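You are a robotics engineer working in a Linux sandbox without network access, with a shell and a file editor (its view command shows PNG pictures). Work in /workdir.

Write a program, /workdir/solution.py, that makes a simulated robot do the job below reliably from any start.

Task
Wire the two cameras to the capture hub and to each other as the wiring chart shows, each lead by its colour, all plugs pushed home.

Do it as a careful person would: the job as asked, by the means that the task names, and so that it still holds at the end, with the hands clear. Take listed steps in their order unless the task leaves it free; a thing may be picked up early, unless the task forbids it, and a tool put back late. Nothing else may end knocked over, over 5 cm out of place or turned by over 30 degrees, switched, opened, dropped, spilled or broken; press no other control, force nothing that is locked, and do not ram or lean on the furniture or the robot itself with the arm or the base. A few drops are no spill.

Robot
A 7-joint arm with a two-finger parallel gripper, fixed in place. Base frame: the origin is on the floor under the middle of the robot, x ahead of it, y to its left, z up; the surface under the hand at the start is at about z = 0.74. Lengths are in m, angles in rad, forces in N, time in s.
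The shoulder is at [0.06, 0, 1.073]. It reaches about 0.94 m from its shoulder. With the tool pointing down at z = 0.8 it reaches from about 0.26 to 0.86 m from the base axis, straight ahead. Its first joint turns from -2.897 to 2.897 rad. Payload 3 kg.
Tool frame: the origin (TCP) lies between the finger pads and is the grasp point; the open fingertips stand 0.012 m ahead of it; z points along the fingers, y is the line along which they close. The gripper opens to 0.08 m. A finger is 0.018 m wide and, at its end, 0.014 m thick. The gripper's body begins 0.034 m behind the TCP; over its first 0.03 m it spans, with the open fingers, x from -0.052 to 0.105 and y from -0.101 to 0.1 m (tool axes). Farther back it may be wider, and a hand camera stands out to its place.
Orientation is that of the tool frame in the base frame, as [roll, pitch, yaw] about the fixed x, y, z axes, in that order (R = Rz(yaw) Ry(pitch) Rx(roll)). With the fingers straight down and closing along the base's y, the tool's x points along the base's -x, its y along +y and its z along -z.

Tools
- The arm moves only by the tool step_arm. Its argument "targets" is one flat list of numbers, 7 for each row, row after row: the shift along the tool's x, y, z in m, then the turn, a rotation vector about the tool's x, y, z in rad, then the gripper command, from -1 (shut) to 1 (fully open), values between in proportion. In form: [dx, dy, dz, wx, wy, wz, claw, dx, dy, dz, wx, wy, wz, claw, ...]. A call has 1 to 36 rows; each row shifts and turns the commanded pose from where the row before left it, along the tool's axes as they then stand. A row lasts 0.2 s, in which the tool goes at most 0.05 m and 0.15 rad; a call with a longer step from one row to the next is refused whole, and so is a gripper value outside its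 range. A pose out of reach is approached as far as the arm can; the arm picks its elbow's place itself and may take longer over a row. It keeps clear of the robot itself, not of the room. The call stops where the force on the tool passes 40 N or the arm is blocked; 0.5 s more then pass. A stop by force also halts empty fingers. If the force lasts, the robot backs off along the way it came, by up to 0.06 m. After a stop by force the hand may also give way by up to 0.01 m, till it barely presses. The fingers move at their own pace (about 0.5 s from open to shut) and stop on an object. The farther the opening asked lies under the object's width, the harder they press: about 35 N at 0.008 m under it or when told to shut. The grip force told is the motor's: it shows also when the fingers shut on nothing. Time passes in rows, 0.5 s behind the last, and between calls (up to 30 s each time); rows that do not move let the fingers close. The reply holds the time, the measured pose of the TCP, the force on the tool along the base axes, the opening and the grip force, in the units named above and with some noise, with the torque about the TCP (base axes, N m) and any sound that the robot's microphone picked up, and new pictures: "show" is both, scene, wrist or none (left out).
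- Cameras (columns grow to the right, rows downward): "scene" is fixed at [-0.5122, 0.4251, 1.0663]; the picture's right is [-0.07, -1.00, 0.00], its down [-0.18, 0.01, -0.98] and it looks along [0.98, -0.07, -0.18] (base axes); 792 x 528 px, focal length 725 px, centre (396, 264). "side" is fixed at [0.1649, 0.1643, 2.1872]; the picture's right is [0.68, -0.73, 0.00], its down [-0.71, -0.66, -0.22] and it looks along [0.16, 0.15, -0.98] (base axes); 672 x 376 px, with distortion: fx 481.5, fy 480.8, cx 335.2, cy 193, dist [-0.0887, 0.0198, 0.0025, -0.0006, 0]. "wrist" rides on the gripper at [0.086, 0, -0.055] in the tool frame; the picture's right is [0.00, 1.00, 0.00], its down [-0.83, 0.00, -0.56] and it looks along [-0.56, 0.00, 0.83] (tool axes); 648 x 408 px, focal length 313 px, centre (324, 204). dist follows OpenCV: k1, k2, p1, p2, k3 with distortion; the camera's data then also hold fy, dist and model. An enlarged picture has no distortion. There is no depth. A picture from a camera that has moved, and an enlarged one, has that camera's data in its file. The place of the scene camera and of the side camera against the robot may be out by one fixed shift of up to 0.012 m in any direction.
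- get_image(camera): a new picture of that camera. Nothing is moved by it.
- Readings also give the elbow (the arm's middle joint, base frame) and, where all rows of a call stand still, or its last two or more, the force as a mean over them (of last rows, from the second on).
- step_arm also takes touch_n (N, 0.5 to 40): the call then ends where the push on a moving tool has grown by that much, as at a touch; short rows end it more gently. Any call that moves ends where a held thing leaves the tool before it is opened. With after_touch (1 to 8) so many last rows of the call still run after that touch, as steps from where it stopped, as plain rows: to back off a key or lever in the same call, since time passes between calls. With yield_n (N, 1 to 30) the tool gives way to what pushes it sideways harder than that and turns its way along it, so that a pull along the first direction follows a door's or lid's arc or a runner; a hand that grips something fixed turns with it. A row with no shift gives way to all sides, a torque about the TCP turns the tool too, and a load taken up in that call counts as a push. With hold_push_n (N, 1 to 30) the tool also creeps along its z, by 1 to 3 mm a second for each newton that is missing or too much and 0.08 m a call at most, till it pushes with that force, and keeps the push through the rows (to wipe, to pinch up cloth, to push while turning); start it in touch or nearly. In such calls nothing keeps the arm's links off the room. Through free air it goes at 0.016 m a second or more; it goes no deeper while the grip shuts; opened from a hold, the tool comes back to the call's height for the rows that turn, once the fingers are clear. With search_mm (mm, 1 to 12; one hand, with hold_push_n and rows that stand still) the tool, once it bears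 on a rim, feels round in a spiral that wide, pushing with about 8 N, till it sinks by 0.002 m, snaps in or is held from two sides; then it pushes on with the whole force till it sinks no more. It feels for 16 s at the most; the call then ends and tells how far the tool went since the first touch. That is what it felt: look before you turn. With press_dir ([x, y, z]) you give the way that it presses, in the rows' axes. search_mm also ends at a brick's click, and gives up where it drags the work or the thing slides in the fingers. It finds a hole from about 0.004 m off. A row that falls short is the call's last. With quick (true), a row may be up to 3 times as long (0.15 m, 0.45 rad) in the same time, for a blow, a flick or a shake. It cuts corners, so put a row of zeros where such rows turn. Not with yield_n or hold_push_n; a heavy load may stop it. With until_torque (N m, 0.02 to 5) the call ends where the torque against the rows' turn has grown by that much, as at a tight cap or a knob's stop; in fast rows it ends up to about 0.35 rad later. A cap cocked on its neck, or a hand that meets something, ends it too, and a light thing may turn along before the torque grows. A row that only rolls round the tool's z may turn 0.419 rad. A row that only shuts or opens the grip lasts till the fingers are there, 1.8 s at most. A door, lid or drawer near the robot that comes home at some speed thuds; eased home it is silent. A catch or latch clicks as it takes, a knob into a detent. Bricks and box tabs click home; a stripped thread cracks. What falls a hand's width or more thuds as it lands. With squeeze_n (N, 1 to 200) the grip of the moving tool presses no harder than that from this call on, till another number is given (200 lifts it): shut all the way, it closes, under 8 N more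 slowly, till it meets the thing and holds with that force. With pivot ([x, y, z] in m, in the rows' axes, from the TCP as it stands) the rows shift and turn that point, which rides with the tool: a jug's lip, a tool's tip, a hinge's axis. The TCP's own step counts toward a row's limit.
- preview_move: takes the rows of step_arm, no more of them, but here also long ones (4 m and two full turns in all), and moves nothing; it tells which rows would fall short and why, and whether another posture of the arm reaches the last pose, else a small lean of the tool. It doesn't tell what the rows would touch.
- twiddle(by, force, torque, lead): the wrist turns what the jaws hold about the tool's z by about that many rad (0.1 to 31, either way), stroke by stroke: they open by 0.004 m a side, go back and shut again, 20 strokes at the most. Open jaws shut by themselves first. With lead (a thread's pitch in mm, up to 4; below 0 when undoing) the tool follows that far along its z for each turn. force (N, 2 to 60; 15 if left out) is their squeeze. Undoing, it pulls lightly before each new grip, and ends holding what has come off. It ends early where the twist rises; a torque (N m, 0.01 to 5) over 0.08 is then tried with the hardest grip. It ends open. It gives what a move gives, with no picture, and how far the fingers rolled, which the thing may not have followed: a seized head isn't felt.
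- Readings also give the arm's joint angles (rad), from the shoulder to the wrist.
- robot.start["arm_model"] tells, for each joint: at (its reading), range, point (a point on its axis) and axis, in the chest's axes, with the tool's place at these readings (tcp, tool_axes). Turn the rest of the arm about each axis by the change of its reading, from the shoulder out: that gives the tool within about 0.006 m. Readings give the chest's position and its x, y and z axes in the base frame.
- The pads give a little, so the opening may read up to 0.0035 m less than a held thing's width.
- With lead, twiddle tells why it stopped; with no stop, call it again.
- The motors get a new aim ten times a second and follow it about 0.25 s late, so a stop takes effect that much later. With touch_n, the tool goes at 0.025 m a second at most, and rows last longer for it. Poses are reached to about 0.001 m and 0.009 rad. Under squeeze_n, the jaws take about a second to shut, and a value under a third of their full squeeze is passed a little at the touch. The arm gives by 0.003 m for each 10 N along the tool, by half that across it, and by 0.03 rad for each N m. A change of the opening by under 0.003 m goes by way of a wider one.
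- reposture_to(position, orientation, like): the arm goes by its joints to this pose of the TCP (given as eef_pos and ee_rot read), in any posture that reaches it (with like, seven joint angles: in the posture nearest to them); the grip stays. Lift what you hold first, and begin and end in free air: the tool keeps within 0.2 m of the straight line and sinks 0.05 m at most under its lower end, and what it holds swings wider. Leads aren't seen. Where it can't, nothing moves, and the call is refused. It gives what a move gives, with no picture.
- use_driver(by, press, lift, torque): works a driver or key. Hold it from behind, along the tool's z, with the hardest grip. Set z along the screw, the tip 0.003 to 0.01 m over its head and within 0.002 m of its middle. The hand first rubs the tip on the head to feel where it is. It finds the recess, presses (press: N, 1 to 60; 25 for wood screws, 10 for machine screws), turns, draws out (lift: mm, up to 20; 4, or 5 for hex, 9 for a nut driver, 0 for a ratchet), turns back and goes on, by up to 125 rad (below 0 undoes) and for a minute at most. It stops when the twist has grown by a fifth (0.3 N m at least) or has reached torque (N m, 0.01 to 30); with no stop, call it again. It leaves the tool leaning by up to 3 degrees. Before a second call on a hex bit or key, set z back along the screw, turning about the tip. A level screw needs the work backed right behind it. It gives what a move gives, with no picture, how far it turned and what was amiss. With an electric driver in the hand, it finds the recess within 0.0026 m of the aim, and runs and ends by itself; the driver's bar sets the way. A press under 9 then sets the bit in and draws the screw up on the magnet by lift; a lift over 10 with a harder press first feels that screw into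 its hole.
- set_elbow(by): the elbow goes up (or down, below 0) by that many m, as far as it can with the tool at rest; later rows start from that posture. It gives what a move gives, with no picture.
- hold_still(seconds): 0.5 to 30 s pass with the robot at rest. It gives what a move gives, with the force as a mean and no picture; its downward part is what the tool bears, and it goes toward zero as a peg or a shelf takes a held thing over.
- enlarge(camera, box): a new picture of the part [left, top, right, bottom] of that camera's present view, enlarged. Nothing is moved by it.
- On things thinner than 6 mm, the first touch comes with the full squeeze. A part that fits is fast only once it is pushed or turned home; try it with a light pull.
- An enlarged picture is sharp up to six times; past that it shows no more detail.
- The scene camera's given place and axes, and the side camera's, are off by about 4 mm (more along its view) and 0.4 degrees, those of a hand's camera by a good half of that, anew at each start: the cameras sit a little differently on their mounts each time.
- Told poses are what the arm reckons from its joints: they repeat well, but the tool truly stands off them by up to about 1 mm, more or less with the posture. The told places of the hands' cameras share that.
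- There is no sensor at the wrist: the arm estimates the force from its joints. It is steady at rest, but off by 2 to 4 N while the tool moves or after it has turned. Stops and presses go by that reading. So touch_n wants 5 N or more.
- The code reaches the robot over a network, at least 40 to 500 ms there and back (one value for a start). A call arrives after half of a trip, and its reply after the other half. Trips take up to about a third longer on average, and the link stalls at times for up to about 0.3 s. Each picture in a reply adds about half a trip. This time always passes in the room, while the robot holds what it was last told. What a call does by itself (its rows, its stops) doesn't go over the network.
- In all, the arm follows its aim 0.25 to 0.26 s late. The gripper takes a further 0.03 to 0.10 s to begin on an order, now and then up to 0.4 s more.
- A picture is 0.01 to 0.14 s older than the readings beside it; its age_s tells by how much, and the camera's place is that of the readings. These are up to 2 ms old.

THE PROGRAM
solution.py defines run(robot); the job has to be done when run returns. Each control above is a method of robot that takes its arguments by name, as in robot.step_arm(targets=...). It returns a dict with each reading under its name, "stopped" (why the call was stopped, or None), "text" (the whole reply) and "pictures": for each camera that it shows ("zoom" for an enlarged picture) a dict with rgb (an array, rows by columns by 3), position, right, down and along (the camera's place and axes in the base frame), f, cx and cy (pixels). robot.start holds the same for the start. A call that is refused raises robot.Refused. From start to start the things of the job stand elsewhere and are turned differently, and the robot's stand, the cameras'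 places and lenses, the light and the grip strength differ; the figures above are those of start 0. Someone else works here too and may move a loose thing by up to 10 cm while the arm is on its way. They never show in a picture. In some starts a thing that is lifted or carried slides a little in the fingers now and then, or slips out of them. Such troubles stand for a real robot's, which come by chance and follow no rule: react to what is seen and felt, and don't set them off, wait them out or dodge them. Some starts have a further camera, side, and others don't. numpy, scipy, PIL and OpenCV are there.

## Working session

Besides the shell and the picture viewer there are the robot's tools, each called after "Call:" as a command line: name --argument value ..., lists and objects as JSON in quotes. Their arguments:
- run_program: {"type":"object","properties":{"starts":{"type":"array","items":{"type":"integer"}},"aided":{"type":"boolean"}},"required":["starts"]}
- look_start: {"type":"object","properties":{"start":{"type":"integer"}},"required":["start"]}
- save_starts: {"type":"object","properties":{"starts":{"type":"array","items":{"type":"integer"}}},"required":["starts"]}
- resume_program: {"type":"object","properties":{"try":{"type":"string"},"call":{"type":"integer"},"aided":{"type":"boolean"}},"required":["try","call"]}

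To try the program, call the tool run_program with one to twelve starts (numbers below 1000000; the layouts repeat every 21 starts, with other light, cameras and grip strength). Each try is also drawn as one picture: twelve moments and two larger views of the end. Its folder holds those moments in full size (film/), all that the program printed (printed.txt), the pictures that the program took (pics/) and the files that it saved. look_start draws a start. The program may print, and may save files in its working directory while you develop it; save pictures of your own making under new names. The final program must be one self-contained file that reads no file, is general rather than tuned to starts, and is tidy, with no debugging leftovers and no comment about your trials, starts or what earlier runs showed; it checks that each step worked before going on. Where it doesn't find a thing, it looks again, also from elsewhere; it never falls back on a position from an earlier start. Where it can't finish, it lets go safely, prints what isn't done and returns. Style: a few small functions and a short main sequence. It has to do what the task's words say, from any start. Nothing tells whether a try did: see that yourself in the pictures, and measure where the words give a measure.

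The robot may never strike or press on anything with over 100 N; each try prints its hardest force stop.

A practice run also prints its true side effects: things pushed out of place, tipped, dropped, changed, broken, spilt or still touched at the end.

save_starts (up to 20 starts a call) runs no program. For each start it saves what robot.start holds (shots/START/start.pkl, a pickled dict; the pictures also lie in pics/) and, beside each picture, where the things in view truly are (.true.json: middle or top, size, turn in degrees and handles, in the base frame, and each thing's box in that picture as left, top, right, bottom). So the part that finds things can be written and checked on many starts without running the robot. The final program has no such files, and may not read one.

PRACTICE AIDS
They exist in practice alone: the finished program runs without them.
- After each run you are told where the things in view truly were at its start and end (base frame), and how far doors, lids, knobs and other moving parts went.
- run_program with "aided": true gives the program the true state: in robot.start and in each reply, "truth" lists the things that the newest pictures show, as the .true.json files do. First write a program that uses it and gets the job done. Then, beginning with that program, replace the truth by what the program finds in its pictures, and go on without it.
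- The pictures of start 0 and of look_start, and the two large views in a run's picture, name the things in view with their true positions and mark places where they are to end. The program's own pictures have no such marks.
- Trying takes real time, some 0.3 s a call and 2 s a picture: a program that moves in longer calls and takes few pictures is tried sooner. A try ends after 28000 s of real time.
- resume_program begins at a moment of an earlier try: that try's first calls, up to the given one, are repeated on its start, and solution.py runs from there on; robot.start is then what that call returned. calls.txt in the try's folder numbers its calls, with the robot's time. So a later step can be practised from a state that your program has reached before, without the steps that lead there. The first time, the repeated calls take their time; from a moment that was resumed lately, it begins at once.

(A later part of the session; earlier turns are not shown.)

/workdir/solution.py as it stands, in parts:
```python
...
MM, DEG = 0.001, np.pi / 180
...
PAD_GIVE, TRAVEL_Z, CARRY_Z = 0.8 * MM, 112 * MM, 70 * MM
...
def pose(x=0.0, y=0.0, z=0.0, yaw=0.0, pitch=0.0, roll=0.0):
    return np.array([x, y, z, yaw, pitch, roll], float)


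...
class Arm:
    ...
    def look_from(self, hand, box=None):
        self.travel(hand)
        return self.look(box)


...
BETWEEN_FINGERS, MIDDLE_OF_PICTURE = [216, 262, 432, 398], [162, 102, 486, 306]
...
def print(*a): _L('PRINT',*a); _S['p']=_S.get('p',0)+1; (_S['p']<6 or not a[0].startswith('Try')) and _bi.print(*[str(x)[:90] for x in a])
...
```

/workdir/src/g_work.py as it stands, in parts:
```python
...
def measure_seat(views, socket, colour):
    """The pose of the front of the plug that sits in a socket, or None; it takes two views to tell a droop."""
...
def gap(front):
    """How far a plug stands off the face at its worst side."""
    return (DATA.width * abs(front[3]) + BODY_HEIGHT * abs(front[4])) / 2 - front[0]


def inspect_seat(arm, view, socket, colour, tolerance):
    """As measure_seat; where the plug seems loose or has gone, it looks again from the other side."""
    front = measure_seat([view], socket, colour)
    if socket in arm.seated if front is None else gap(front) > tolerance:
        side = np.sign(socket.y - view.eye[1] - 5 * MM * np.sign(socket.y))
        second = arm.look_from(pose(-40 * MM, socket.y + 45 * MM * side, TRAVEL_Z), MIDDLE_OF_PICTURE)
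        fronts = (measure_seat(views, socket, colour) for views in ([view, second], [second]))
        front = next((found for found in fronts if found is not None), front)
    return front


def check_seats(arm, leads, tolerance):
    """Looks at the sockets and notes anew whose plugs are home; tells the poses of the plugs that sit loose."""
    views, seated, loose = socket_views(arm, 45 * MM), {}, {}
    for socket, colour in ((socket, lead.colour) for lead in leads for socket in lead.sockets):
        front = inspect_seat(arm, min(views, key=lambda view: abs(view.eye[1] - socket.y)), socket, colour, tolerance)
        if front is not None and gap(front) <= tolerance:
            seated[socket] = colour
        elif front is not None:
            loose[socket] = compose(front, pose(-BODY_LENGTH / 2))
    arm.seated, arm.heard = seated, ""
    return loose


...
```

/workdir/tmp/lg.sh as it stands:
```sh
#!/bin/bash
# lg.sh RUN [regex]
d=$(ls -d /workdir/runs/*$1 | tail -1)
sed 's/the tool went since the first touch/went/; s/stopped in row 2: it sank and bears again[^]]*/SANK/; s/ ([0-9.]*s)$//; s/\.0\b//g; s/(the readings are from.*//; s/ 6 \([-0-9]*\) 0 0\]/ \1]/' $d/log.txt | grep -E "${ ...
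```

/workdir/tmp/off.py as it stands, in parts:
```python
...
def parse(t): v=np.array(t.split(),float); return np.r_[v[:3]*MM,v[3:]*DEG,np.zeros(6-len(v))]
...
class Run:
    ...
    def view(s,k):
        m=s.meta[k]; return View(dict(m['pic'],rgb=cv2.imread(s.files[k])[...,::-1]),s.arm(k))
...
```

Call:
run_program --starts '[217,221,212,230]' --aided true

```text
start 217: the program ran to its end; ended at 1061 s after 561 calls; force stops 0; side effects: none; picture: runs/039_start217/film.png
truly, at the start (base frame, m): red lead middle [0.123, 0.704, 0.743]; red plug middle [0.109, 0.806, 0.746], turned -18.0 degrees; red plug middle [0.196, 0.777, 0.746], turned -18.0 degrees; blue lead middle [0.132, 0.399, 0.738]; blue plug middle [0.123, 0.509, 0.746], turned -26.0 degrees; blue plug middle [0.222, 0.461, 0.746], turned -26.0 degrees; yellow lead middle [0.307, 0.395, 0.743]; yellow plug middle [0.279, 0.573, 0.746], turned -41.0 degrees; yellow plug middle [0.486, 0.391, 0.746], turned -41.0 degrees; green lead middle [0.496, 0.205, 0.743]; green plug middle [0.504, 0.314, 0.746], turned -34.0 degrees; green plug middle [0.595, 0.253, 0.746], turned -34.0 degrees; black lead middle [0.635, 0.235, 0.747]; black plug middle [0.699, 0.317, 0.746], turned -65.0 degrees; black plug middle [0.737, 0.233, 0.746], turned -65.0 degrees; lens module middle [0.755, 0.026, 0.754], turned -45.0 degrees
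truly, at the end (base frame, m): red lead middle [0.236, 0.544, 0.782]; red plug middle [0.245, 0.66, 0.79], turned -45.0 degrees; red plug middle [0.349, 0.556, 0.79], turned -45.0 degrees; blue lead middle [0.26, 0.516, 0.785]; blue plug middle [0.269, 0.635, 0.79], turned -43.0 degrees; blue plug middle [0.38, 0.524, 0.79], turned -45.0 degrees; yellow lead middle [0.361, 0.422, 0.758]; yellow plug middle [0.294, 0.614, 0.79], turned -43.0 degrees; yellow plug middle [0.548, 0.36, 0.79], turned -44.0 degrees; green lead middle [0.405, 0.374, 0.772]; green plug middle [0.411, 0.493, 0.79], turned -45.0 degrees; green plug middle [0.523, 0.381, 0.791], turned -44.0 degrees; black lead middle [0.407, 0.368, 0.778]; black plug middle [0.442, 0.462, 0.79], turned -45.0 degrees; black plug middle [0.5, 0.405, 0.79], turned -45.0 degrees
Trying again: dropped.
Trying again: half.
Trying again: the hand was stopped (stopped in row 6: the held thing left the tool; the co
Trying again: half.
Trying again: half.
All ten plugs are home.
{'shift': 4, 'DROP': 1, 'push_True': 8, 'HALF': 3, 'again': 3, 'repo': 3}

start 221: the program ran to its end; ended at 798 s after 508 calls; force stops 0; side effects: none; picture: runs/039_start221/film.png
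truly, at the start (base frame, m): red lead middle [0.317, 0.705, 0.743]; red plug middle [0.382, 0.784, 0.746], turned -66.0 degrees; red plug middle [0.42, 0.7, 0.746], turned -66.0 degrees; blue lead middle [0.357, 0.42, 0.746]; blue plug middle [0.356, 0.531, 0.746], turned -30.0 degrees; blue plug middle [0.451, 0.476, 0.746], turned -29.0 degrees; yellow lead middle [0.41, 0.423, 0.743]; yellow plug middle [0.385, 0.601, 0.746], turned -42.0 degrees; yellow plug middle [0.59, 0.416, 0.746], turned -42.0 degrees; green lead middle [0.635, 0.162, 0.743]; green plug middle [0.623, 0.271, 0.746], turned -24.0 degrees; green plug middle [0.724, 0.226, 0.746], turned -24.0 degrees; black lead middle [0.766, 0.196, 0.743]; black plug middle [0.797, 0.301, 0.746], turned -52.0 degrees; black plug middle [0.854, 0.229, 0.746], turned -52.0 degrees
truly, at the end (base frame, m): red lead middle [0.413, 0.51, 0.776]; red plug middle [0.422, 0.624, 0.79], turned -45.0 degrees; red plug middle [0.526, 0.52, 0.79], turned -45.0 degrees; blue lead middle [0.437, 0.482, 0.773]; blue plug middle [0.445, 0.6, 0.79], turned -44.0 degrees; blue plug middle [0.557, 0.489, 0.79], turned -45.0 degrees; yellow lead middle [0.535, 0.388, 0.759]; yellow plug middle [0.47, 0.579, 0.79], turned -44.0 degrees; yellow plug middle [0.725, 0.324, 0.79], turned -45.0 degrees; green lead middle [0.581, 0.339, 0.772]; green plug middle [0.588, 0.457, 0.79], turned -44.0 degrees; green plug middle [0.7, 0.346, 0.79], turned -45.0 degrees; black lead middle [0.596, 0.324, 0.775]; black plug middle [0.619, 0.427, 0.79], turned -45.0 degrees; black plug middle [0.677, 0.37, 0.79], turned -45.0 degrees
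Trying again: half.
Trying again: dropped.
Trying again: half.
All ten plugs are home.
{'shift': 5, 'push_True': 8, 'HALF': 2, 'again': 2, 'DROP': 1}

start 212: the program ran to its end; ended at 730 s after 444 calls; force stops 0; side effects: none; picture: runs/039_start212/film.png
truly, at the start (base frame, m): red lead middle [-0.023, 0.637, 0.741]; red plug middle [0.021, 0.73, 0.746], turned -51.0 degrees; red plug middle [0.078, 0.658, 0.746], turned -51.0 degrees; blue lead middle [0.229, 0.593, 0.743]; blue plug middle [0.252, 0.701, 0.746], turned -42.0 degrees; blue plug middle [0.334, 0.627, 0.746], turned -42.0 degrees; yellow lead middle [0.323, 0.409, 0.743]; yellow plug middle [0.273, 0.582, 0.746], turned -34.0 degrees; yellow plug middle [0.501, 0.427, 0.746], turned -34.0 degrees; green lead middle [0.387, 0.272, 0.743]; green plug middle [0.401, 0.38, 0.746], turned -37.0 degrees; green plug middle [0.488, 0.313, 0.746], turned -37.0 degrees; black lead middle [0.68, 0.25, 0.743]; black plug middle [0.663, 0.351, 0.746], turned -17.0 degrees; black plug middle [0.751, 0.325, 0.746], turned -17.0 degrees; wiring chart middle [0.635, 0.693, 0.873], turned -47.0 degrees
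truly, at the end (base frame, m): red lead middle [0.272, 0.58, 0.775]; red plug middle [0.281, 0.695, 0.79], turned -45.0 degrees; red plug middle [0.384, 0.591, 0.79], turned -45.0 degrees; blue lead middle [0.299, 0.552, 0.769]; blue plug middle [0.304, 0.671, 0.79], turned -45.0 degrees; blue plug middle [0.415, 0.56, 0.789], turned -45.0 degrees; yellow lead middle [0.394, 0.458, 0.759]; yellow plug middle [0.329, 0.649, 0.79], turned -43.0 degrees; yellow plug middle [0.583, 0.395, 0.79], turned -44.0 degrees; green lead middle [0.44, 0.41, 0.772]; green plug middle [0.446, 0.529, 0.79], turned -45.0 degrees; green plug middle [0.558, 0.416, 0.79], turned -45.0 degrees; black lead middle [0.442, 0.405, 0.774]; black plug middle [0.478, 0.497, 0.791], turned -45.0 degrees; black plug middle [0.535, 0.44, 0.789], turned -45.0 degrees
Trying again: dropped.
Trying again: half.
Trying again: half.
All ten plugs are home.
{'shift': 3, 'push_True': 8, 'DROP': 1, 'HALF': 2, 'again': 2}

start 230: the program ran to its end; ended at 953 s after 635 calls; force stops 0; side effects: none; picture: runs/039_start230/film.png
truly, at the start (base frame, m): red lead middle [0.076, 0.522, 0.743]; red plug middle [0.103, 0.622, 0.746], turned -41.0 degrees; red plug middle [0.172, 0.561, 0.746], turned -41.0 degrees; blue lead middle [0.221, 0.413, 0.745]; blue plug middle [0.252, 0.518, 0.746], turned -47.0 degrees; blue plug middle [0.329, 0.438, 0.746], turned -47.0 degrees; yellow lead middle [0.242, 0.475, 0.743]; yellow plug middle [0.251, 0.654, 0.746], turned -53.0 degrees; yellow plug middle [0.416, 0.434, 0.746], turned -53.0 degrees; green lead middle [0.502, 0.256, 0.743]; green plug middle [0.549, 0.355, 0.746], turned -56.0 degrees; green plug middle [0.611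, 0.264, 0.746], turned -56.0 degrees; black lead middle [0.646, 0.083, 0.743]; black plug middle [0.68, 0.18, 0.746], turned -46.0 degrees; black plug middle [0.744, 0.114, 0.746], turned -46.0 degrees
truly, at the end (base frame, m): red lead middle [0.272, 0.51, 0.774]; red plug middle [0.28, 0.624, 0.791], turned -45.0 degrees; red plug middle [0.384, 0.52, 0.789], turned -45.0 degrees; blue lead middle [0.296, 0.482, 0.772]; blue plug middle [0.304, 0.6, 0.79], turned -43.0 degrees; blue plug middle [0.415, 0.489, 0.79], turned -45.0 degrees; yellow lead middle [0.396, 0.388, 0.758]; yellow plug middle [0.329, 0.579, 0.79], turned -44.0 degrees; yellow plug middle [0.583, 0.324, 0.79], turned -44.0 degrees; green lead middle [0.44, 0.339, 0.784]; green plug middle [0.446, 0.458, 0.79], turned -44.0 degrees; green plug middle [0.558, 0.346, 0.79], turned -44.0 degrees; black lead middle [0.441, 0.333, 0.785]; black plug middle [0.478, 0.427, 0.79], turned -45.0 degrees; black plug middle [0.535, 0.37, 0.79], turned -45.0 degrees
Trying again: half.
Trying again: dropped.
Trying again: half.
Trying again: half.
All ten plugs are home.
{'shift': 7, 'repo': 3, 'HALF': 3, 'again': 4, 'push_True': 8, 'DROP': 1}
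```

```bash
cd /workdir; for r in 217 221 212 230; do echo "== $r"; tmp/lg.sh 039_start$r 'HALF|check_seats|TROUBLE' | sed -E 's/^ *[0-9.]+ c[0-9]+ //; s/check_seats \[[0-9, ]*\]//; s/ \[(-[0-9.]+) .*\]/ \1/' | tr '\n' ';' | cut -c1-700; echo; done
```

```text
== 217
v28  loose [];v46 HALF 2 -6.5;v50  loose [2];v53  loose [];v64  loose [];v84 HALF 4 -6.5;v88  loose [4];v91  loose [];v138 HALF 8 -6.2;v142  loose [8];v145  loose [];v195  loose [];

== 221
v57 HALF 2 -6.3;v61  loose [2];v64  loose [];v75  loose [];v102 HALF 5 -5;v106  loose [5];v109  loose [];v179  loose [];

== 212
v59  loose [];v104 HALF 8 -6.4;v108  loose [8];v111  loose [];v147 HALF 7 -5.3;v151  loose [7];v154  loose [];

== 230
v59 HALF 9 -6.7;v63  loose [9];v66  loose [];v117  loose [];v135 HALF 5 -6.2;v139  loose [5];v143  loose [5];v146  loose [];v184 HALF 3 -5.5;v188  loose [3];v191  loose [];v221  loose [];
```

```bash
cd /workdir; python - <<'E'
p='src/g_work.py'; s=open(p).read()
old=s[s.index('def inspect_seat'):s.index('def check_seats')]
new='''def inspect_seat(arm, view, socket, colour, tolerance):
    """Measures a socket's plug in the view; where it seems loose or gone, also from the socket's other side."""
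    front = measure_seat([view], socket, colour)
    as_expected = socket not in arm.seated if front is None else gap(front) <= tolerance
    if as_expected:
        return front
    side = np.sign(socket.y - view.eye[1] - 5 * MM * np.sign(socket.y))
    second = arm.look_from(pose(-40 * MM, socket.y + 45 * MM * side, TRAVEL_Z), MIDDLE_OF_PICTURE)
    fronts = (measure_seat(views, socket, colour) for views in ([view, second], [second]))
    return next((found for found in fronts if found is not None), front)


'''
open(p,'w').write(s.replace(old,new))
E
./build.sh; awk 'length>120{print FILENAME": "FNR}' solution.py; python - <<'E'
import ast,re
s=open('solution.py').read(); t=ast.parse(s)
names=set()
for n in ast.walk(t):
    if isinstance(n,(ast.FunctionDef,ast.ClassDef)): names.add(n.name)
    elif isinstance(n,ast.Name) and isinstance(n.ctx,ast.Store): names.add(n.id)
    elif isinstance(n,ast.alias): names.add(n.asname or n.name)
print([n for n in names if len(re.findall(r'\b'+re.escape(n)+r'\b',s))<2])
E
rm -rf src_v3f; cp -r src src_v3f; cp solution.py final_v3f.py
```

```text
1093 solution.py
['run']
```

Call:
run_program --starts '[336,337,338,339,340,341,342,343,344,345,346,347]'

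```text
start 336: the program ran to its end; ended at 958 s after 481 calls; force stops 0; side effects: none; picture: runs/040_start336/film.png
truly, at the start (base frame, m): red lead middle [0.238, 0.6, 0.743]; red plug middle [0.223, 0.702, 0.746], turned -18.0 degrees; red plug middle [0.311, 0.674, 0.746], turned -18.0 degrees; blue lead middle [0.212, 0.508, 0.744]; blue plug middle [0.238, 0.613, 0.746], turned -44.0 degrees; blue plug middle [0.319, 0.538, 0.746], turned -46.0 degrees; yellow lead middle [0.309, 0.4, 0.743]; yellow plug middle [0.306, 0.579, 0.746], turned -50.0 degrees; yellow plug middle [0.486, 0.37, 0.746], turned -49.0 degrees; green lead middle [0.456, 0.157, 0.743]; green plug middle [0.512, 0.251, 0.746], turned -61.0 degrees; green plug middle [0.565, 0.155, 0.746], turned -61.0 degrees; black lead middle [0.74, 0.068, 0.743]; black plug middle [0.707, 0.166, 0.746], turned -8.0 degrees; black plug middle [0.798, 0.153, 0.746], turned -8.0 degrees
truly, at the end (base frame, m): red lead middle [0.307, 0.475, 0.776]; red plug middle [0.316, 0.589, 0.79], turned -45.0 degrees; red plug middle [0.42, 0.485, 0.79], turned -45.0 degrees; blue lead middle [0.333, 0.445, 0.771]; blue plug middle [0.339, 0.564, 0.79], turned -42.0 degrees; blue plug middle [0.451, 0.453, 0.79], turned -45.0 degrees; yellow lead middle [0.429, 0.353, 0.759]; yellow plug middle [0.364, 0.543, 0.79], turned -44.0 degrees; yellow plug middle [0.619, 0.289, 0.79], turned -44.0 degrees; green lead middle [0.475, 0.302, 0.783]; green plug middle [0.482, 0.422, 0.79], turned -45.0 degrees; green plug middle [0.594, 0.31, 0.79], turned -43.0 degrees; black lead middle [0.476, 0.298, 0.784]; black plug middle [0.513, 0.391, 0.79], turned -45.0 degrees; black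 plug middle [0.57, 0.334, 0.79], turned -45.0 degrees
Trying again: the green plug does not go into the hub.
All ten plugs are home.

start 337: the program ran to its end; ended at 690 s after 406 calls; force stops 0; side effects: none; picture: runs/040_start337/film.png
truly, at the start (base frame, m): red lead middle [0.049, 0.715, 0.743]; red plug middle [0.102, 0.803, 0.746], turned -57.0 degrees; red plug middle [0.152, 0.725, 0.746], turned -57.0 degrees; blue lead middle [0.152, 0.601, 0.743]; blue plug middle [0.201, 0.7, 0.746], turned -57.0 degrees; blue plug middle [0.262, 0.608, 0.746], turned -57.0 degrees; yellow lead middle [0.462, 0.381, 0.743]; yellow plug middle [0.411, 0.553, 0.746], turned -34.0 degrees; yellow plug middle [0.641, 0.401, 0.746], turned -33.0 degrees; green lead middle [0.595, 0.303, 0.744]; green plug middle [0.576, 0.411, 0.746], turned -19.0 degrees; green plug middle [0.679, 0.373, 0.746], turned -19.0 degrees; black lead middle [0.614, 0.206, 0.744]; black plug middle [0.676, 0.298, 0.746], turned -57.0 degrees; black plug middle [0.713, 0.2, 0.746], turned -63.0 degrees
truly, at the end (base frame, m): red lead middle [0.307, 0.616, 0.776]; red plug middle [0.316, 0.73, 0.79], turned -45.0 degrees; red plug middle [0.42, 0.626, 0.79], turned -45.0 degrees; blue lead middle [0.333, 0.586, 0.773]; blue plug middle [0.339, 0.706, 0.79], turned -43.0 degrees; blue plug middle [0.451, 0.595, 0.79], turned -45.0 degrees; yellow lead middle [0.429, 0.494, 0.76]; yellow plug middle [0.364, 0.685, 0.79], turned -44.0 degrees; yellow plug middle [0.619, 0.43, 0.79], turned -44.0 degrees; green lead middle [0.477, 0.444, 0.773]; green plug middle [0.482, 0.564, 0.79], turned -45.0 degrees; green plug middle [0.594, 0.452, 0.79],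 turned -44.0 degrees; black lead middle [0.477, 0.44, 0.775]; black plug middle [0.513, 0.533, 0.79], turned -45.0 degrees; black plug middle [0.57, 0.476, 0.79], turned -45.0 degrees
All ten plugs are home.

start 338: the program ran to its end; ended at 552 s after 377 calls; force stops 0; side effects: none; picture: runs/040_start338/film.png
truly, at the start (base frame, m): red lead middle [-0.023, 0.637, 0.741]; red plug middle [0.021, 0.73, 0.746], turned -51.0 degrees; red plug middle [0.078, 0.658, 0.746], turned -51.0 degrees; blue lead middle [0.229, 0.593, 0.743]; blue plug middle [0.252, 0.701, 0.746], turned -42.0 degrees; blue plug middle [0.334, 0.627, 0.746], turned -42.0 degrees; yellow lead middle [0.323, 0.409, 0.743]; yellow plug middle [0.273, 0.582, 0.746], turned -34.0 degrees; yellow plug middle [0.501, 0.427, 0.746], turned -34.0 degrees; green lead middle [0.387, 0.272, 0.743]; green plug middle [0.401, 0.38, 0.746], turned -37.0 degrees; green plug middle [0.488, 0.313, 0.746], turned -37.0 degrees; black lead middle [0.68, 0.25, 0.743]; black plug middle [0.663, 0.351, 0.746], turned -17.0 degrees; black plug middle [0.751, 0.325, 0.746], turned -17.0 degrees
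truly, at the end (base frame, m): red lead middle [0.272, 0.581, 0.777]; red plug middle [0.28, 0.695, 0.791], turned -45.0 degrees; red plug middle [0.384, 0.591, 0.79], turned -45.0 degrees; blue lead middle [0.296, 0.553, 0.774]; blue plug middle [0.304, 0.671, 0.79], turned -43.0 degrees; blue plug middle [0.415, 0.56, 0.79], turned -45.0 degrees; yellow lead middle [0.395, 0.457, 0.759]; yellow plug middle [0.329, 0.649, 0.79], turned -44.0 degrees; yellow plug middle [0.583, 0.395, 0.79], turned -44.0 degrees; green lead middle [0.439, 0.41, 0.773]; green plug middle [0.446, 0.529, 0.79], turned -45.0 degrees; green plug middle [0.558, 0.416, 0.79], turned -44.0 degrees; black lead middle [0.442, 0.405, 0.775]; black plug middle [0.478, 0.498, 0.791], turned -46.0 degrees; black plug middle [0.535, 0.44, 0.79], turned -45.0 degrees
All ten plugs are home.

start 339: the program ran to its end; ended at 576 s after 348 calls; force stops 0; side effects: none; picture: runs/040_start339/film.png
truly, at the start (base frame, m): red lead middle [0.148, 0.631, 0.742]; red plug middle [0.12, 0.73, 0.746], turned -10.0 degrees; red plug middle [0.21, 0.714, 0.746], turned -10.0 degrees; blue lead middle [0.287, 0.67, 0.743]; blue plug middle [0.307, 0.778, 0.746], turned -40.0 degrees; blue plug middle [0.391, 0.707, 0.746], turned -40.0 degrees; yellow lead middle [0.39, 0.457, 0.743]; yellow plug middle [0.389, 0.637, 0.746], turned -50.0 degrees; yellow plug middle [0.567, 0.426, 0.746], turned -50.0 degrees; green lead middle [0.635, 0.348, 0.743]; green plug middle [0.656, 0.455, 0.746], turned -41.0 degrees; green plug middle [0.739, 0.383, 0.746], turned -41.0 degrees; black lead middle [0.715, 0.127, 0.743]; black plug middle [0.682, 0.224, 0.746], turned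 -8.0 degrees; black plug middle [0.773, 0.212, 0.746], turned -8.0 degrees
truly, at the end (base frame, m): red lead middle [0.378, 0.616, 0.776]; red plug middle [0.386, 0.73, 0.791], turned -46.0 degrees; red plug middle [0.491, 0.626, 0.79], turned -45.0 degrees; blue lead middle [0.404, 0.587, 0.772]; blue plug middle [0.41, 0.706, 0.79], turned -44.0 degrees; blue plug middle [0.521, 0.595, 0.79], turned -45.0 degrees; yellow lead middle [0.501, 0.493, 0.76]; yellow plug middle [0.435, 0.685, 0.79], turned -44.0 degrees; yellow plug middle [0.689, 0.43, 0.79], turned -44.0 degrees; green lead middle [0.545, 0.445, 0.774]; green plug middle [0.553, 0.564, 0.79], turned -45.0 degrees; green plug middle [0.665, 0.452, 0.79], turned -44.0 degrees; black lead middle [0.548, 0.441, 0.776]; black plug middle [0.584, 0.533, 0.79], turned -45.0 degrees; black plug middle [0.641, 0.476, 0.79], turned -45.0 degrees
All ten plugs are home.

start 340: the program ran to its end; ended at 701 s after 406 calls; force stops 0; side effects: none; picture: runs/040_start340/film.png
truly, at the start (base frame, m): red lead middle [0.054, 0.588, 0.742]; red plug middle [0.076, 0.689, 0.746], turned -39.0 degrees; red plug middle [0.148, 0.631, 0.746], turned -39.0 degrees; blue lead middle [0.163, 0.643, 0.743]; blue plug middle [0.21, 0.743, 0.746], turned -55.0 degrees; blue plug middle [0.273, 0.653, 0.746], turned -55.0 degrees; yellow lead middle [0.282, 0.386, 0.742]; yellow plug middle [0.251, 0.564, 0.746], turned -40.0 degrees; yellow plug middle [0.462, 0.385, 0.746], turned -40.0 degrees; green lead middle [0.468, 0.251, 0.743]; green plug middle [0.507, 0.354, 0.746], turned -51.0 degrees; green plug middle [0.577, 0.268, 0.746], turned -51.0 degrees; black lead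 middle [0.655, 0.293, 0.743]; black plug middle [0.728, 0.365, 0.746], turned -72.0 degrees; black plug middle [0.757, 0.278, 0.746], turned -72.0 degrees
truly, at the end (base frame, m): red lead middle [0.272, 0.581, 0.775]; red plug middle [0.281, 0.695, 0.79], turned -45.0 degrees; red plug middle [0.384, 0.591, 0.79], turned -45.0 degrees; blue lead middle [0.297, 0.553, 0.77]; blue plug middle [0.304, 0.671, 0.79], turned -43.0 degrees; blue plug middle [0.415, 0.56, 0.79], turned -45.0 degrees; yellow lead middle [0.394, 0.458, 0.759]; yellow plug middle [0.329, 0.649, 0.79], turned -44.0 degrees; yellow plug middle [0.583, 0.395, 0.79], turned -45.0 degrees; green lead middle [0.439, 0.41, 0.773]; green plug middle [0.447, 0.529, 0.79], turned -45.0 degrees; green plug middle [0.558, 0.417, 0.79], turned -45.0 degrees; black lead middle [0.442, 0.406, 0.775]; black plug middle [0.478, 0.498, 0.79], turned -45.0 degrees; black plug middle [0.535, 0.44, 0.79], turned -45.0 degrees
All ten plugs are home.

start 341: the program ran to its end; ended at 506 s after 348 calls; force stops 0; side effects: none; picture: runs/040_start341/film.png
truly, at the start (base frame, m): red lead middle [0.111, 0.62, 0.743]; red plug middle [0.127, 0.722, 0.746], turned -35.0 degrees; red plug middle [0.202, 0.669, 0.746], turned -35.0 degrees; blue lead middle [0.212, 0.68, 0.743]; blue plug middle [0.232, 0.788, 0.746], turned -41.0 degrees; blue plug middle [0.315, 0.716, 0.746], turned -40.0 degrees; yellow lead middle [0.316, 0.445, 0.743]; yellow plug middle [0.315, 0.624, 0.746], turned -50.0 degrees; yellow plug middle [0.493, 0.414, 0.746], turned -50.0 degrees; green lead middle [0.522, 0.231, 0.743]; green plug middle [0.508, 0.339, 0.746], turned -23.0 degrees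; green plug middle [0.61, 0.297, 0.746], turned -22.0 degrees; black lead middle [0.655, 0.256, 0.743]; black plug middle [0.724, 0.335, 0.746], turned -71.0 degrees; black plug middle [0.754, 0.248, 0.746], turned -71.0 degrees
truly, at the end (base frame, m): red lead middle [0.308, 0.616, 0.775]; red plug middle [0.316, 0.73, 0.79], turned -45.0 degrees; red plug middle [0.42, 0.626, 0.79], turned -45.0 degrees; blue lead middle [0.336, 0.589, 0.765]; blue plug middle [0.339, 0.706, 0.79], turned -44.0 degrees; blue plug middle [0.451, 0.595, 0.79], turned -45.0 degrees; yellow lead middle [0.447, 0.49, 0.769]; yellow plug middle [0.364, 0.685, 0.79], turned -44.0 degrees; yellow plug middle [0.619, 0.431, 0.79], turned -45.0 degrees; green lead middle [0.475, 0.446, 0.772]; green plug middle [0.482, 0.564, 0.79], turned -45.0 degrees; green plug middle [0.594, 0.452, 0.79], turned -44.0 degrees; black lead middle [0.482, 0.437, 0.774]; black plug middle [0.513, 0.533, 0.79], turned -45.0 degrees; black plug middle [0.57, 0.476, 0.79], turned -45.0 degrees
All ten plugs are home.

start 342: the program ran to its end; ended at 688 s after 464 calls; force stops 0; side effects: none; picture: runs/040_start342/film.png
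truly, at the start (base frame, m): red lead middle [0.284, 0.601, 0.743]; red plug middle [0.296, 0.704, 0.746], turned -33.0 degrees; red plug middle [0.373, 0.654, 0.746], turned -33.0 degrees; blue lead middle [0.24, 0.389, 0.742]; blue plug middle [0.279, 0.492, 0.746], turned -51.0 degrees; blue plug middle [0.348, 0.407, 0.747], turned -51.0 degrees; yellow lead middle [0.374, 0.313, 0.743]; yellow plug middle [0.389, 0.493, 0.746], turned -55.0 degrees; yellow plug middle [0.547, 0.267, 0.746], turned -55.0 degrees; green lead middle [0.543, 0.225, 0.743]; green plug middle [0.606, 0.315, 0.746], turned -65.0 degrees; green plug middle [0.652, 0.215, 0.746], turned -65.0 degrees; black lead middle [0.705, 0.181, 0.743]; black plug middle [0.782, 0.256, 0.746], turned -78.0 degrees; black plug middle [0.802, 0.166, 0.746], turned -78.0 degrees
truly, at the end (base frame, m): red lead middle [0.378, 0.475, 0.775]; red plug middle [0.387, 0.589, 0.79], turned -45.0 degrees; red plug middle [0.491, 0.485, 0.79], turned -45.0 degrees; blue lead middle [0.405, 0.445, 0.768]; blue plug middle [0.41, 0.565, 0.79], turned -44.0 degrees; blue plug middle [0.521, 0.454, 0.789], turned -45.0 degrees; yellow lead middle [0.499, 0.354, 0.758]; yellow plug middle [0.435, 0.543, 0.79], turned -44.0 degrees; yellow plug middle [0.689, 0.289, 0.79], turned -44.0 degrees; green lead middle [0.547, 0.303, 0.771]; green plug middle [0.553, 0.422, 0.79], turned -45.0 degrees; green plug middle [0.665, 0.31, 0.79], turned -45.0 degrees; black lead middle [0.555, 0.293, 0.774]; black plug middle [0.584, 0.392, 0.79], turned -45.0 degrees; black plug middle [0.641, 0.334, 0.79], turned -45.0 degrees
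Trying again: the hand was stopped (stopped in row 1: the held thing left the tool; the commanded pose is now the measured one).
All ten plugs are home.

start 343: the program ran to its end; ended at 758 s after 394 calls; force stops 0; side effects: none; picture: runs/040_start343/film.png
truly, at the start (base frame, m): red lead middle [0.123, 0.704, 0.743]; red plug middle [0.109, 0.806, 0.746], turned -18.0 degrees; red plug middle [0.196, 0.777, 0.746], turned -18.0 degrees; blue lead middle [0.132, 0.399, 0.738]; blue plug middle [0.123, 0.509, 0.746], turned -26.0 degrees; blue plug middle [0.222, 0.461, 0.746], turned -26.0 degrees; yellow lead middle [0.307, 0.395, 0.743]; yellow plug middle [0.279, 0.573, 0.746], turned -41.0 degrees; yellow plug middle [0.486, 0.391, 0.746], turned -41.0 degrees; green lead middle [0.496, 0.205, 0.743]; green plug middle [0.504, 0.314, 0.746], turned -34.0 degrees; green plug middle [0.595, 0.253, 0.746], turned -34.0 degrees; black lead middle [0.635, 0.235, 0.747]; black plug middle [0.699, 0.317, 0.746], turned -65.0 degrees; black plug middle [0.737, 0.233, 0.746], turned -65.0 degrees
truly, at the end (base frame, m): red lead middle [0.237, 0.546, 0.774]; red plug middle [0.245, 0.66, 0.79], turned -45.0 degrees; red plug middle [0.349, 0.556, 0.79], turned -45.0 degrees; blue lead middle [0.264, 0.515, 0.771]; blue plug middle [0.269, 0.635, 0.79], turned -42.0 degrees; blue plug middle [0.38, 0.524, 0.79], turned -45.0 degrees; yellow lead middle [0.358, 0.424, 0.758]; yellow plug middle [0.294, 0.614, 0.79], turned -44.0 degrees; yellow plug middle [0.548, 0.359, 0.79], turned -44.0 degrees; green lead middle [0.404, 0.374, 0.775]; green plug middle [0.411, 0.493, 0.79], turned -45.0 degrees; green plug middle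 [0.522, 0.381, 0.791], turned -45.0 degrees; black lead middle [0.407, 0.367, 0.78]; black plug middle [0.442, 0.462, 0.79], turned -45.0 degrees; black plug middle [0.5, 0.405, 0.791], turned -45.0 degrees
All ten plugs are home.

start 344: the program ran to its end; ended at 601 s after 406 calls; force stops 0; side effects: none; picture: runs/040_start344/film.png
truly, at the start (base frame, m): red lead middle [0.305, 0.695, 0.743]; red plug middle [0.326, 0.784, 0.746], turned -30.0 degrees; red plug middle [0.406, 0.738, 0.746], turned -30.0 degrees; blue lead middle [0.245, 0.531, 0.743]; blue plug middle [0.277, 0.636, 0.746], turned -47.0 degrees; blue plug middle [0.352, 0.556, 0.746], turned -47.0 degrees; yellow lead middle [0.391, 0.355, 0.743]; yellow plug middle [0.381, 0.535, 0.746], turned -47.0 degrees; yellow plug middle [0.57, 0.333, 0.746], turned -48.0 degrees; green lead middle [0.572, 0.284, 0.743]; green plug middle [0.555, 0.392, 0.746], turned -21.0 degrees; green plug middle [0.658, 0.352, 0.746], turned -21.0 degrees; black lead middle [0.735, 0.151, 0.743]; black plug middle [0.796, 0.234, 0.746], turned -63.0 degrees; black plug middle [0.838, 0.153, 0.746], turned -63.0 degrees
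truly, at the end (base frame, m): red lead middle [0.371, 0.555, 0.776]; red plug middle [0.386, 0.66, 0.79], turned -45.0 degrees; red plug middle [0.49, 0.556, 0.79], turned -45.0 degrees; blue lead middle [0.404, 0.516, 0.772]; blue plug middle [0.41, 0.636, 0.79], turned -44.0 degrees; blue plug middle [0.521, 0.524, 0.79], turned -45.0 degrees; yellow lead middle [0.5, 0.423, 0.759]; yellow plug middle [0.435, 0.614, 0.79], turned -44.0 degrees; yellow plug middle [0.689, 0.36, 0.79], turned -45.0 degrees; green lead middle [0.546, 0.375, 0.772]; green plug middle [0.552, 0.493, 0.79], turned -45.0 degrees; green plug middle [0.664, 0.381, 0.79], turned -45.0 degrees; black lead middle [0.548, 0.37, 0.774]; black plug middle [0.584, 0.462, 0.79], turned -45.0 degrees; black plug middle [0.641, 0.405, 0.79], turned -45.0 degrees
All ten plugs are home.

start 345: the program ran to its end; ended at 588 s after 379 calls; force stops 0; side effects: none; picture: runs/040_start345/film.png
truly, at the start (base frame, m): red lead middle [0.089, 0.58, 0.743]; red plug middle [0.111, 0.681, 0.746], turned -38.0 degrees; red plug middle [0.183, 0.624, 0.746], turned -38.0 degrees; blue lead middle [0.214, 0.598, 0.745]; blue plug middle [0.189, 0.7, 0.746], turned -12.0 degrees; blue plug middle [0.297, 0.677, 0.746], turned -12.0 degrees; yellow lead middle [0.323, 0.432, 0.743]; yellow plug middle [0.293, 0.61, 0.746], turned -41.0 degrees; yellow plug middle [0.502, 0.43, 0.746], turned -41.0 degrees; green lead middle [0.484, 0.199, 0.743]; green plug middle [0.46, 0.306, 0.746], turned -18.0 degrees; green plug middle [0.565, 0.273, 0.746], turned -18.0 degrees; black lead middle [0.722, 0.178, 0.743]; black plug middle [0.689, 0.276, 0.746], turned -8.0 degrees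; black plug middle [0.781, 0.264, 0.746], turned -8.0 degrees
truly, at the end (base frame, m): red lead middle [0.272, 0.58, 0.777]; red plug middle [0.281, 0.695, 0.79], turned -45.0 degrees; red plug middle [0.384, 0.591, 0.79], turned -45.0 degrees; blue lead middle [0.293, 0.556, 0.774]; blue plug middle [0.304, 0.671, 0.79], turned -44.0 degrees; blue plug middle [0.415, 0.56, 0.79], turned -46.0 degrees; yellow lead middle [0.395, 0.457, 0.759]; yellow plug middle [0.329, 0.649, 0.79], turned -44.0 degrees; yellow plug middle [0.583, 0.395, 0.79], turned -44.0 degrees; green lead middle [0.441, 0.409, 0.774]; green plug middle [0.447, 0.528, 0.79], turned -45.0 degrees; green plug middle [0.559, 0.416, 0.79], turned -43.0 degrees; black lead middle [0.442, 0.405, 0.775]; black plug middle [0.478, 0.498, 0.79], turned -45.0 degrees; black plug middle [0.535, 0.44, 0.79], turned -45.0 degrees
All ten plugs are home.

start 346: the program ran to its end; ended at 639 s after 406 calls; force stops 0; side effects: none; picture: runs/040_start346/film.png
truly, at the start (base frame, m): red lead middle [0.084, 0.601, 0.74]; red plug middle [0.061, 0.701, 0.746], turned -13.0 degrees; red plug middle [0.15, 0.68, 0.746], turned -13.0 degrees; blue lead middle [0.229, 0.615, 0.744]; blue plug middle [0.277, 0.714, 0.746], turned -55.0 degrees; blue plug middle [0.338, 0.623, 0.746], turned -57.0 degrees; yellow lead middle [0.333, 0.511, 0.743]; yellow plug middle [0.314, 0.692, 0.746], turned -44.0 degrees; yellow plug middle [0.511, 0.498, 0.746], turned -44.0 degrees; green lead middle [0.422, 0.349, 0.743]; green plug middle [0.446, 0.455, 0.746], turned -43.0 degrees; green plug middle [0.527, 0.381, 0.746], turned -43.0 degrees; black lead middle [0.665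, 0.316, 0.743]; black plug middle [0.668, 0.419, 0.746], turned -28.0 degrees; black plug middle [0.749, 0.376, 0.746], turned -28.0 degrees
truly, at the end (base frame, m): red lead middle [0.272, 0.651, 0.777]; red plug middle [0.28, 0.766, 0.791], turned -45.0 degrees; red plug middle [0.384, 0.662, 0.79], turned -45.0 degrees; blue lead middle [0.297, 0.623, 0.773]; blue plug middle [0.304, 0.741, 0.79], turned -43.0 degrees; blue plug middle [0.415, 0.631, 0.79], turned -45.0 degrees; yellow lead middle [0.395, 0.528, 0.759]; yellow plug middle [0.329, 0.72, 0.79], turned -43.0 degrees; yellow plug middle [0.583, 0.466, 0.79], turned -44.0 degrees; green lead middle [0.44, 0.48, 0.773]; green plug middle [0.446, 0.599, 0.79], turned -45.0 degrees; green plug middle [0.559, 0.487, 0.79], turned -44.0 degrees; black lead middle [0.442, 0.475, 0.776]; black plug middle [0.478, 0.568, 0.79], turned -45.0 degrees; black plug middle [0.535, 0.511, 0.79], turned -45.0 degrees
All ten plugs are home.

start 347: the program ran to its end; ended at 742 s after 435 calls; force stops 0; side effects: none; picture: runs/040_start347/film.png
truly, at the start (base frame, m): red lead middle [0.317, 0.705, 0.743]; red plug middle [0.382, 0.784, 0.746], turned -66.0 degrees; red plug middle [0.42, 0.7, 0.746], turned -66.0 degrees; blue lead middle [0.357, 0.42, 0.746]; blue plug middle [0.356, 0.531, 0.746], turned -30.0 degrees; blue plug middle [0.451, 0.476, 0.746], turned -29.0 degrees; yellow lead middle [0.41, 0.423, 0.743]; yellow plug middle [0.385, 0.601, 0.746], turned -42.0 degrees; yellow plug middle [0.59, 0.416, 0.746], turned -42.0 degrees; green lead middle [0.635, 0.162, 0.743]; green plug middle [0.623, 0.271, 0.746], turned -24.0 degrees; green plug middle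 [0.724, 0.226, 0.746], turned -24.0 degrees; black lead middle [0.766, 0.196, 0.743]; black plug middle [0.797, 0.301, 0.746], turned -52.0 degrees; black plug middle [0.854, 0.229, 0.746], turned -52.0 degrees
truly, at the end (base frame, m): red lead middle [0.413, 0.51, 0.776]; red plug middle [0.422, 0.624, 0.79], turned -46.0 degrees; red plug middle [0.526, 0.52, 0.79], turned -45.0 degrees; blue lead middle [0.437, 0.482, 0.773]; blue plug middle [0.445, 0.6, 0.79], turned -44.0 degrees; blue plug middle [0.557, 0.489, 0.79], turned -45.0 degrees; yellow lead middle [0.535, 0.388, 0.759]; yellow plug middle [0.47, 0.579, 0.79], turned -44.0 degrees; yellow plug middle [0.725, 0.324, 0.79], turned -45.0 degrees; green lead middle [0.581, 0.339, 0.771]; green plug middle [0.588, 0.458, 0.79], turned -45.0 degrees; green plug middle [0.7, 0.346, 0.79], turned -45.0 degrees; black lead middle [0.596, 0.324, 0.776]; black plug middle [0.619, 0.427, 0.79], turned -45.0 degrees; black plug middle [0.677, 0.37, 0.79], turned -45.0 degrees
All ten plugs are home.
```

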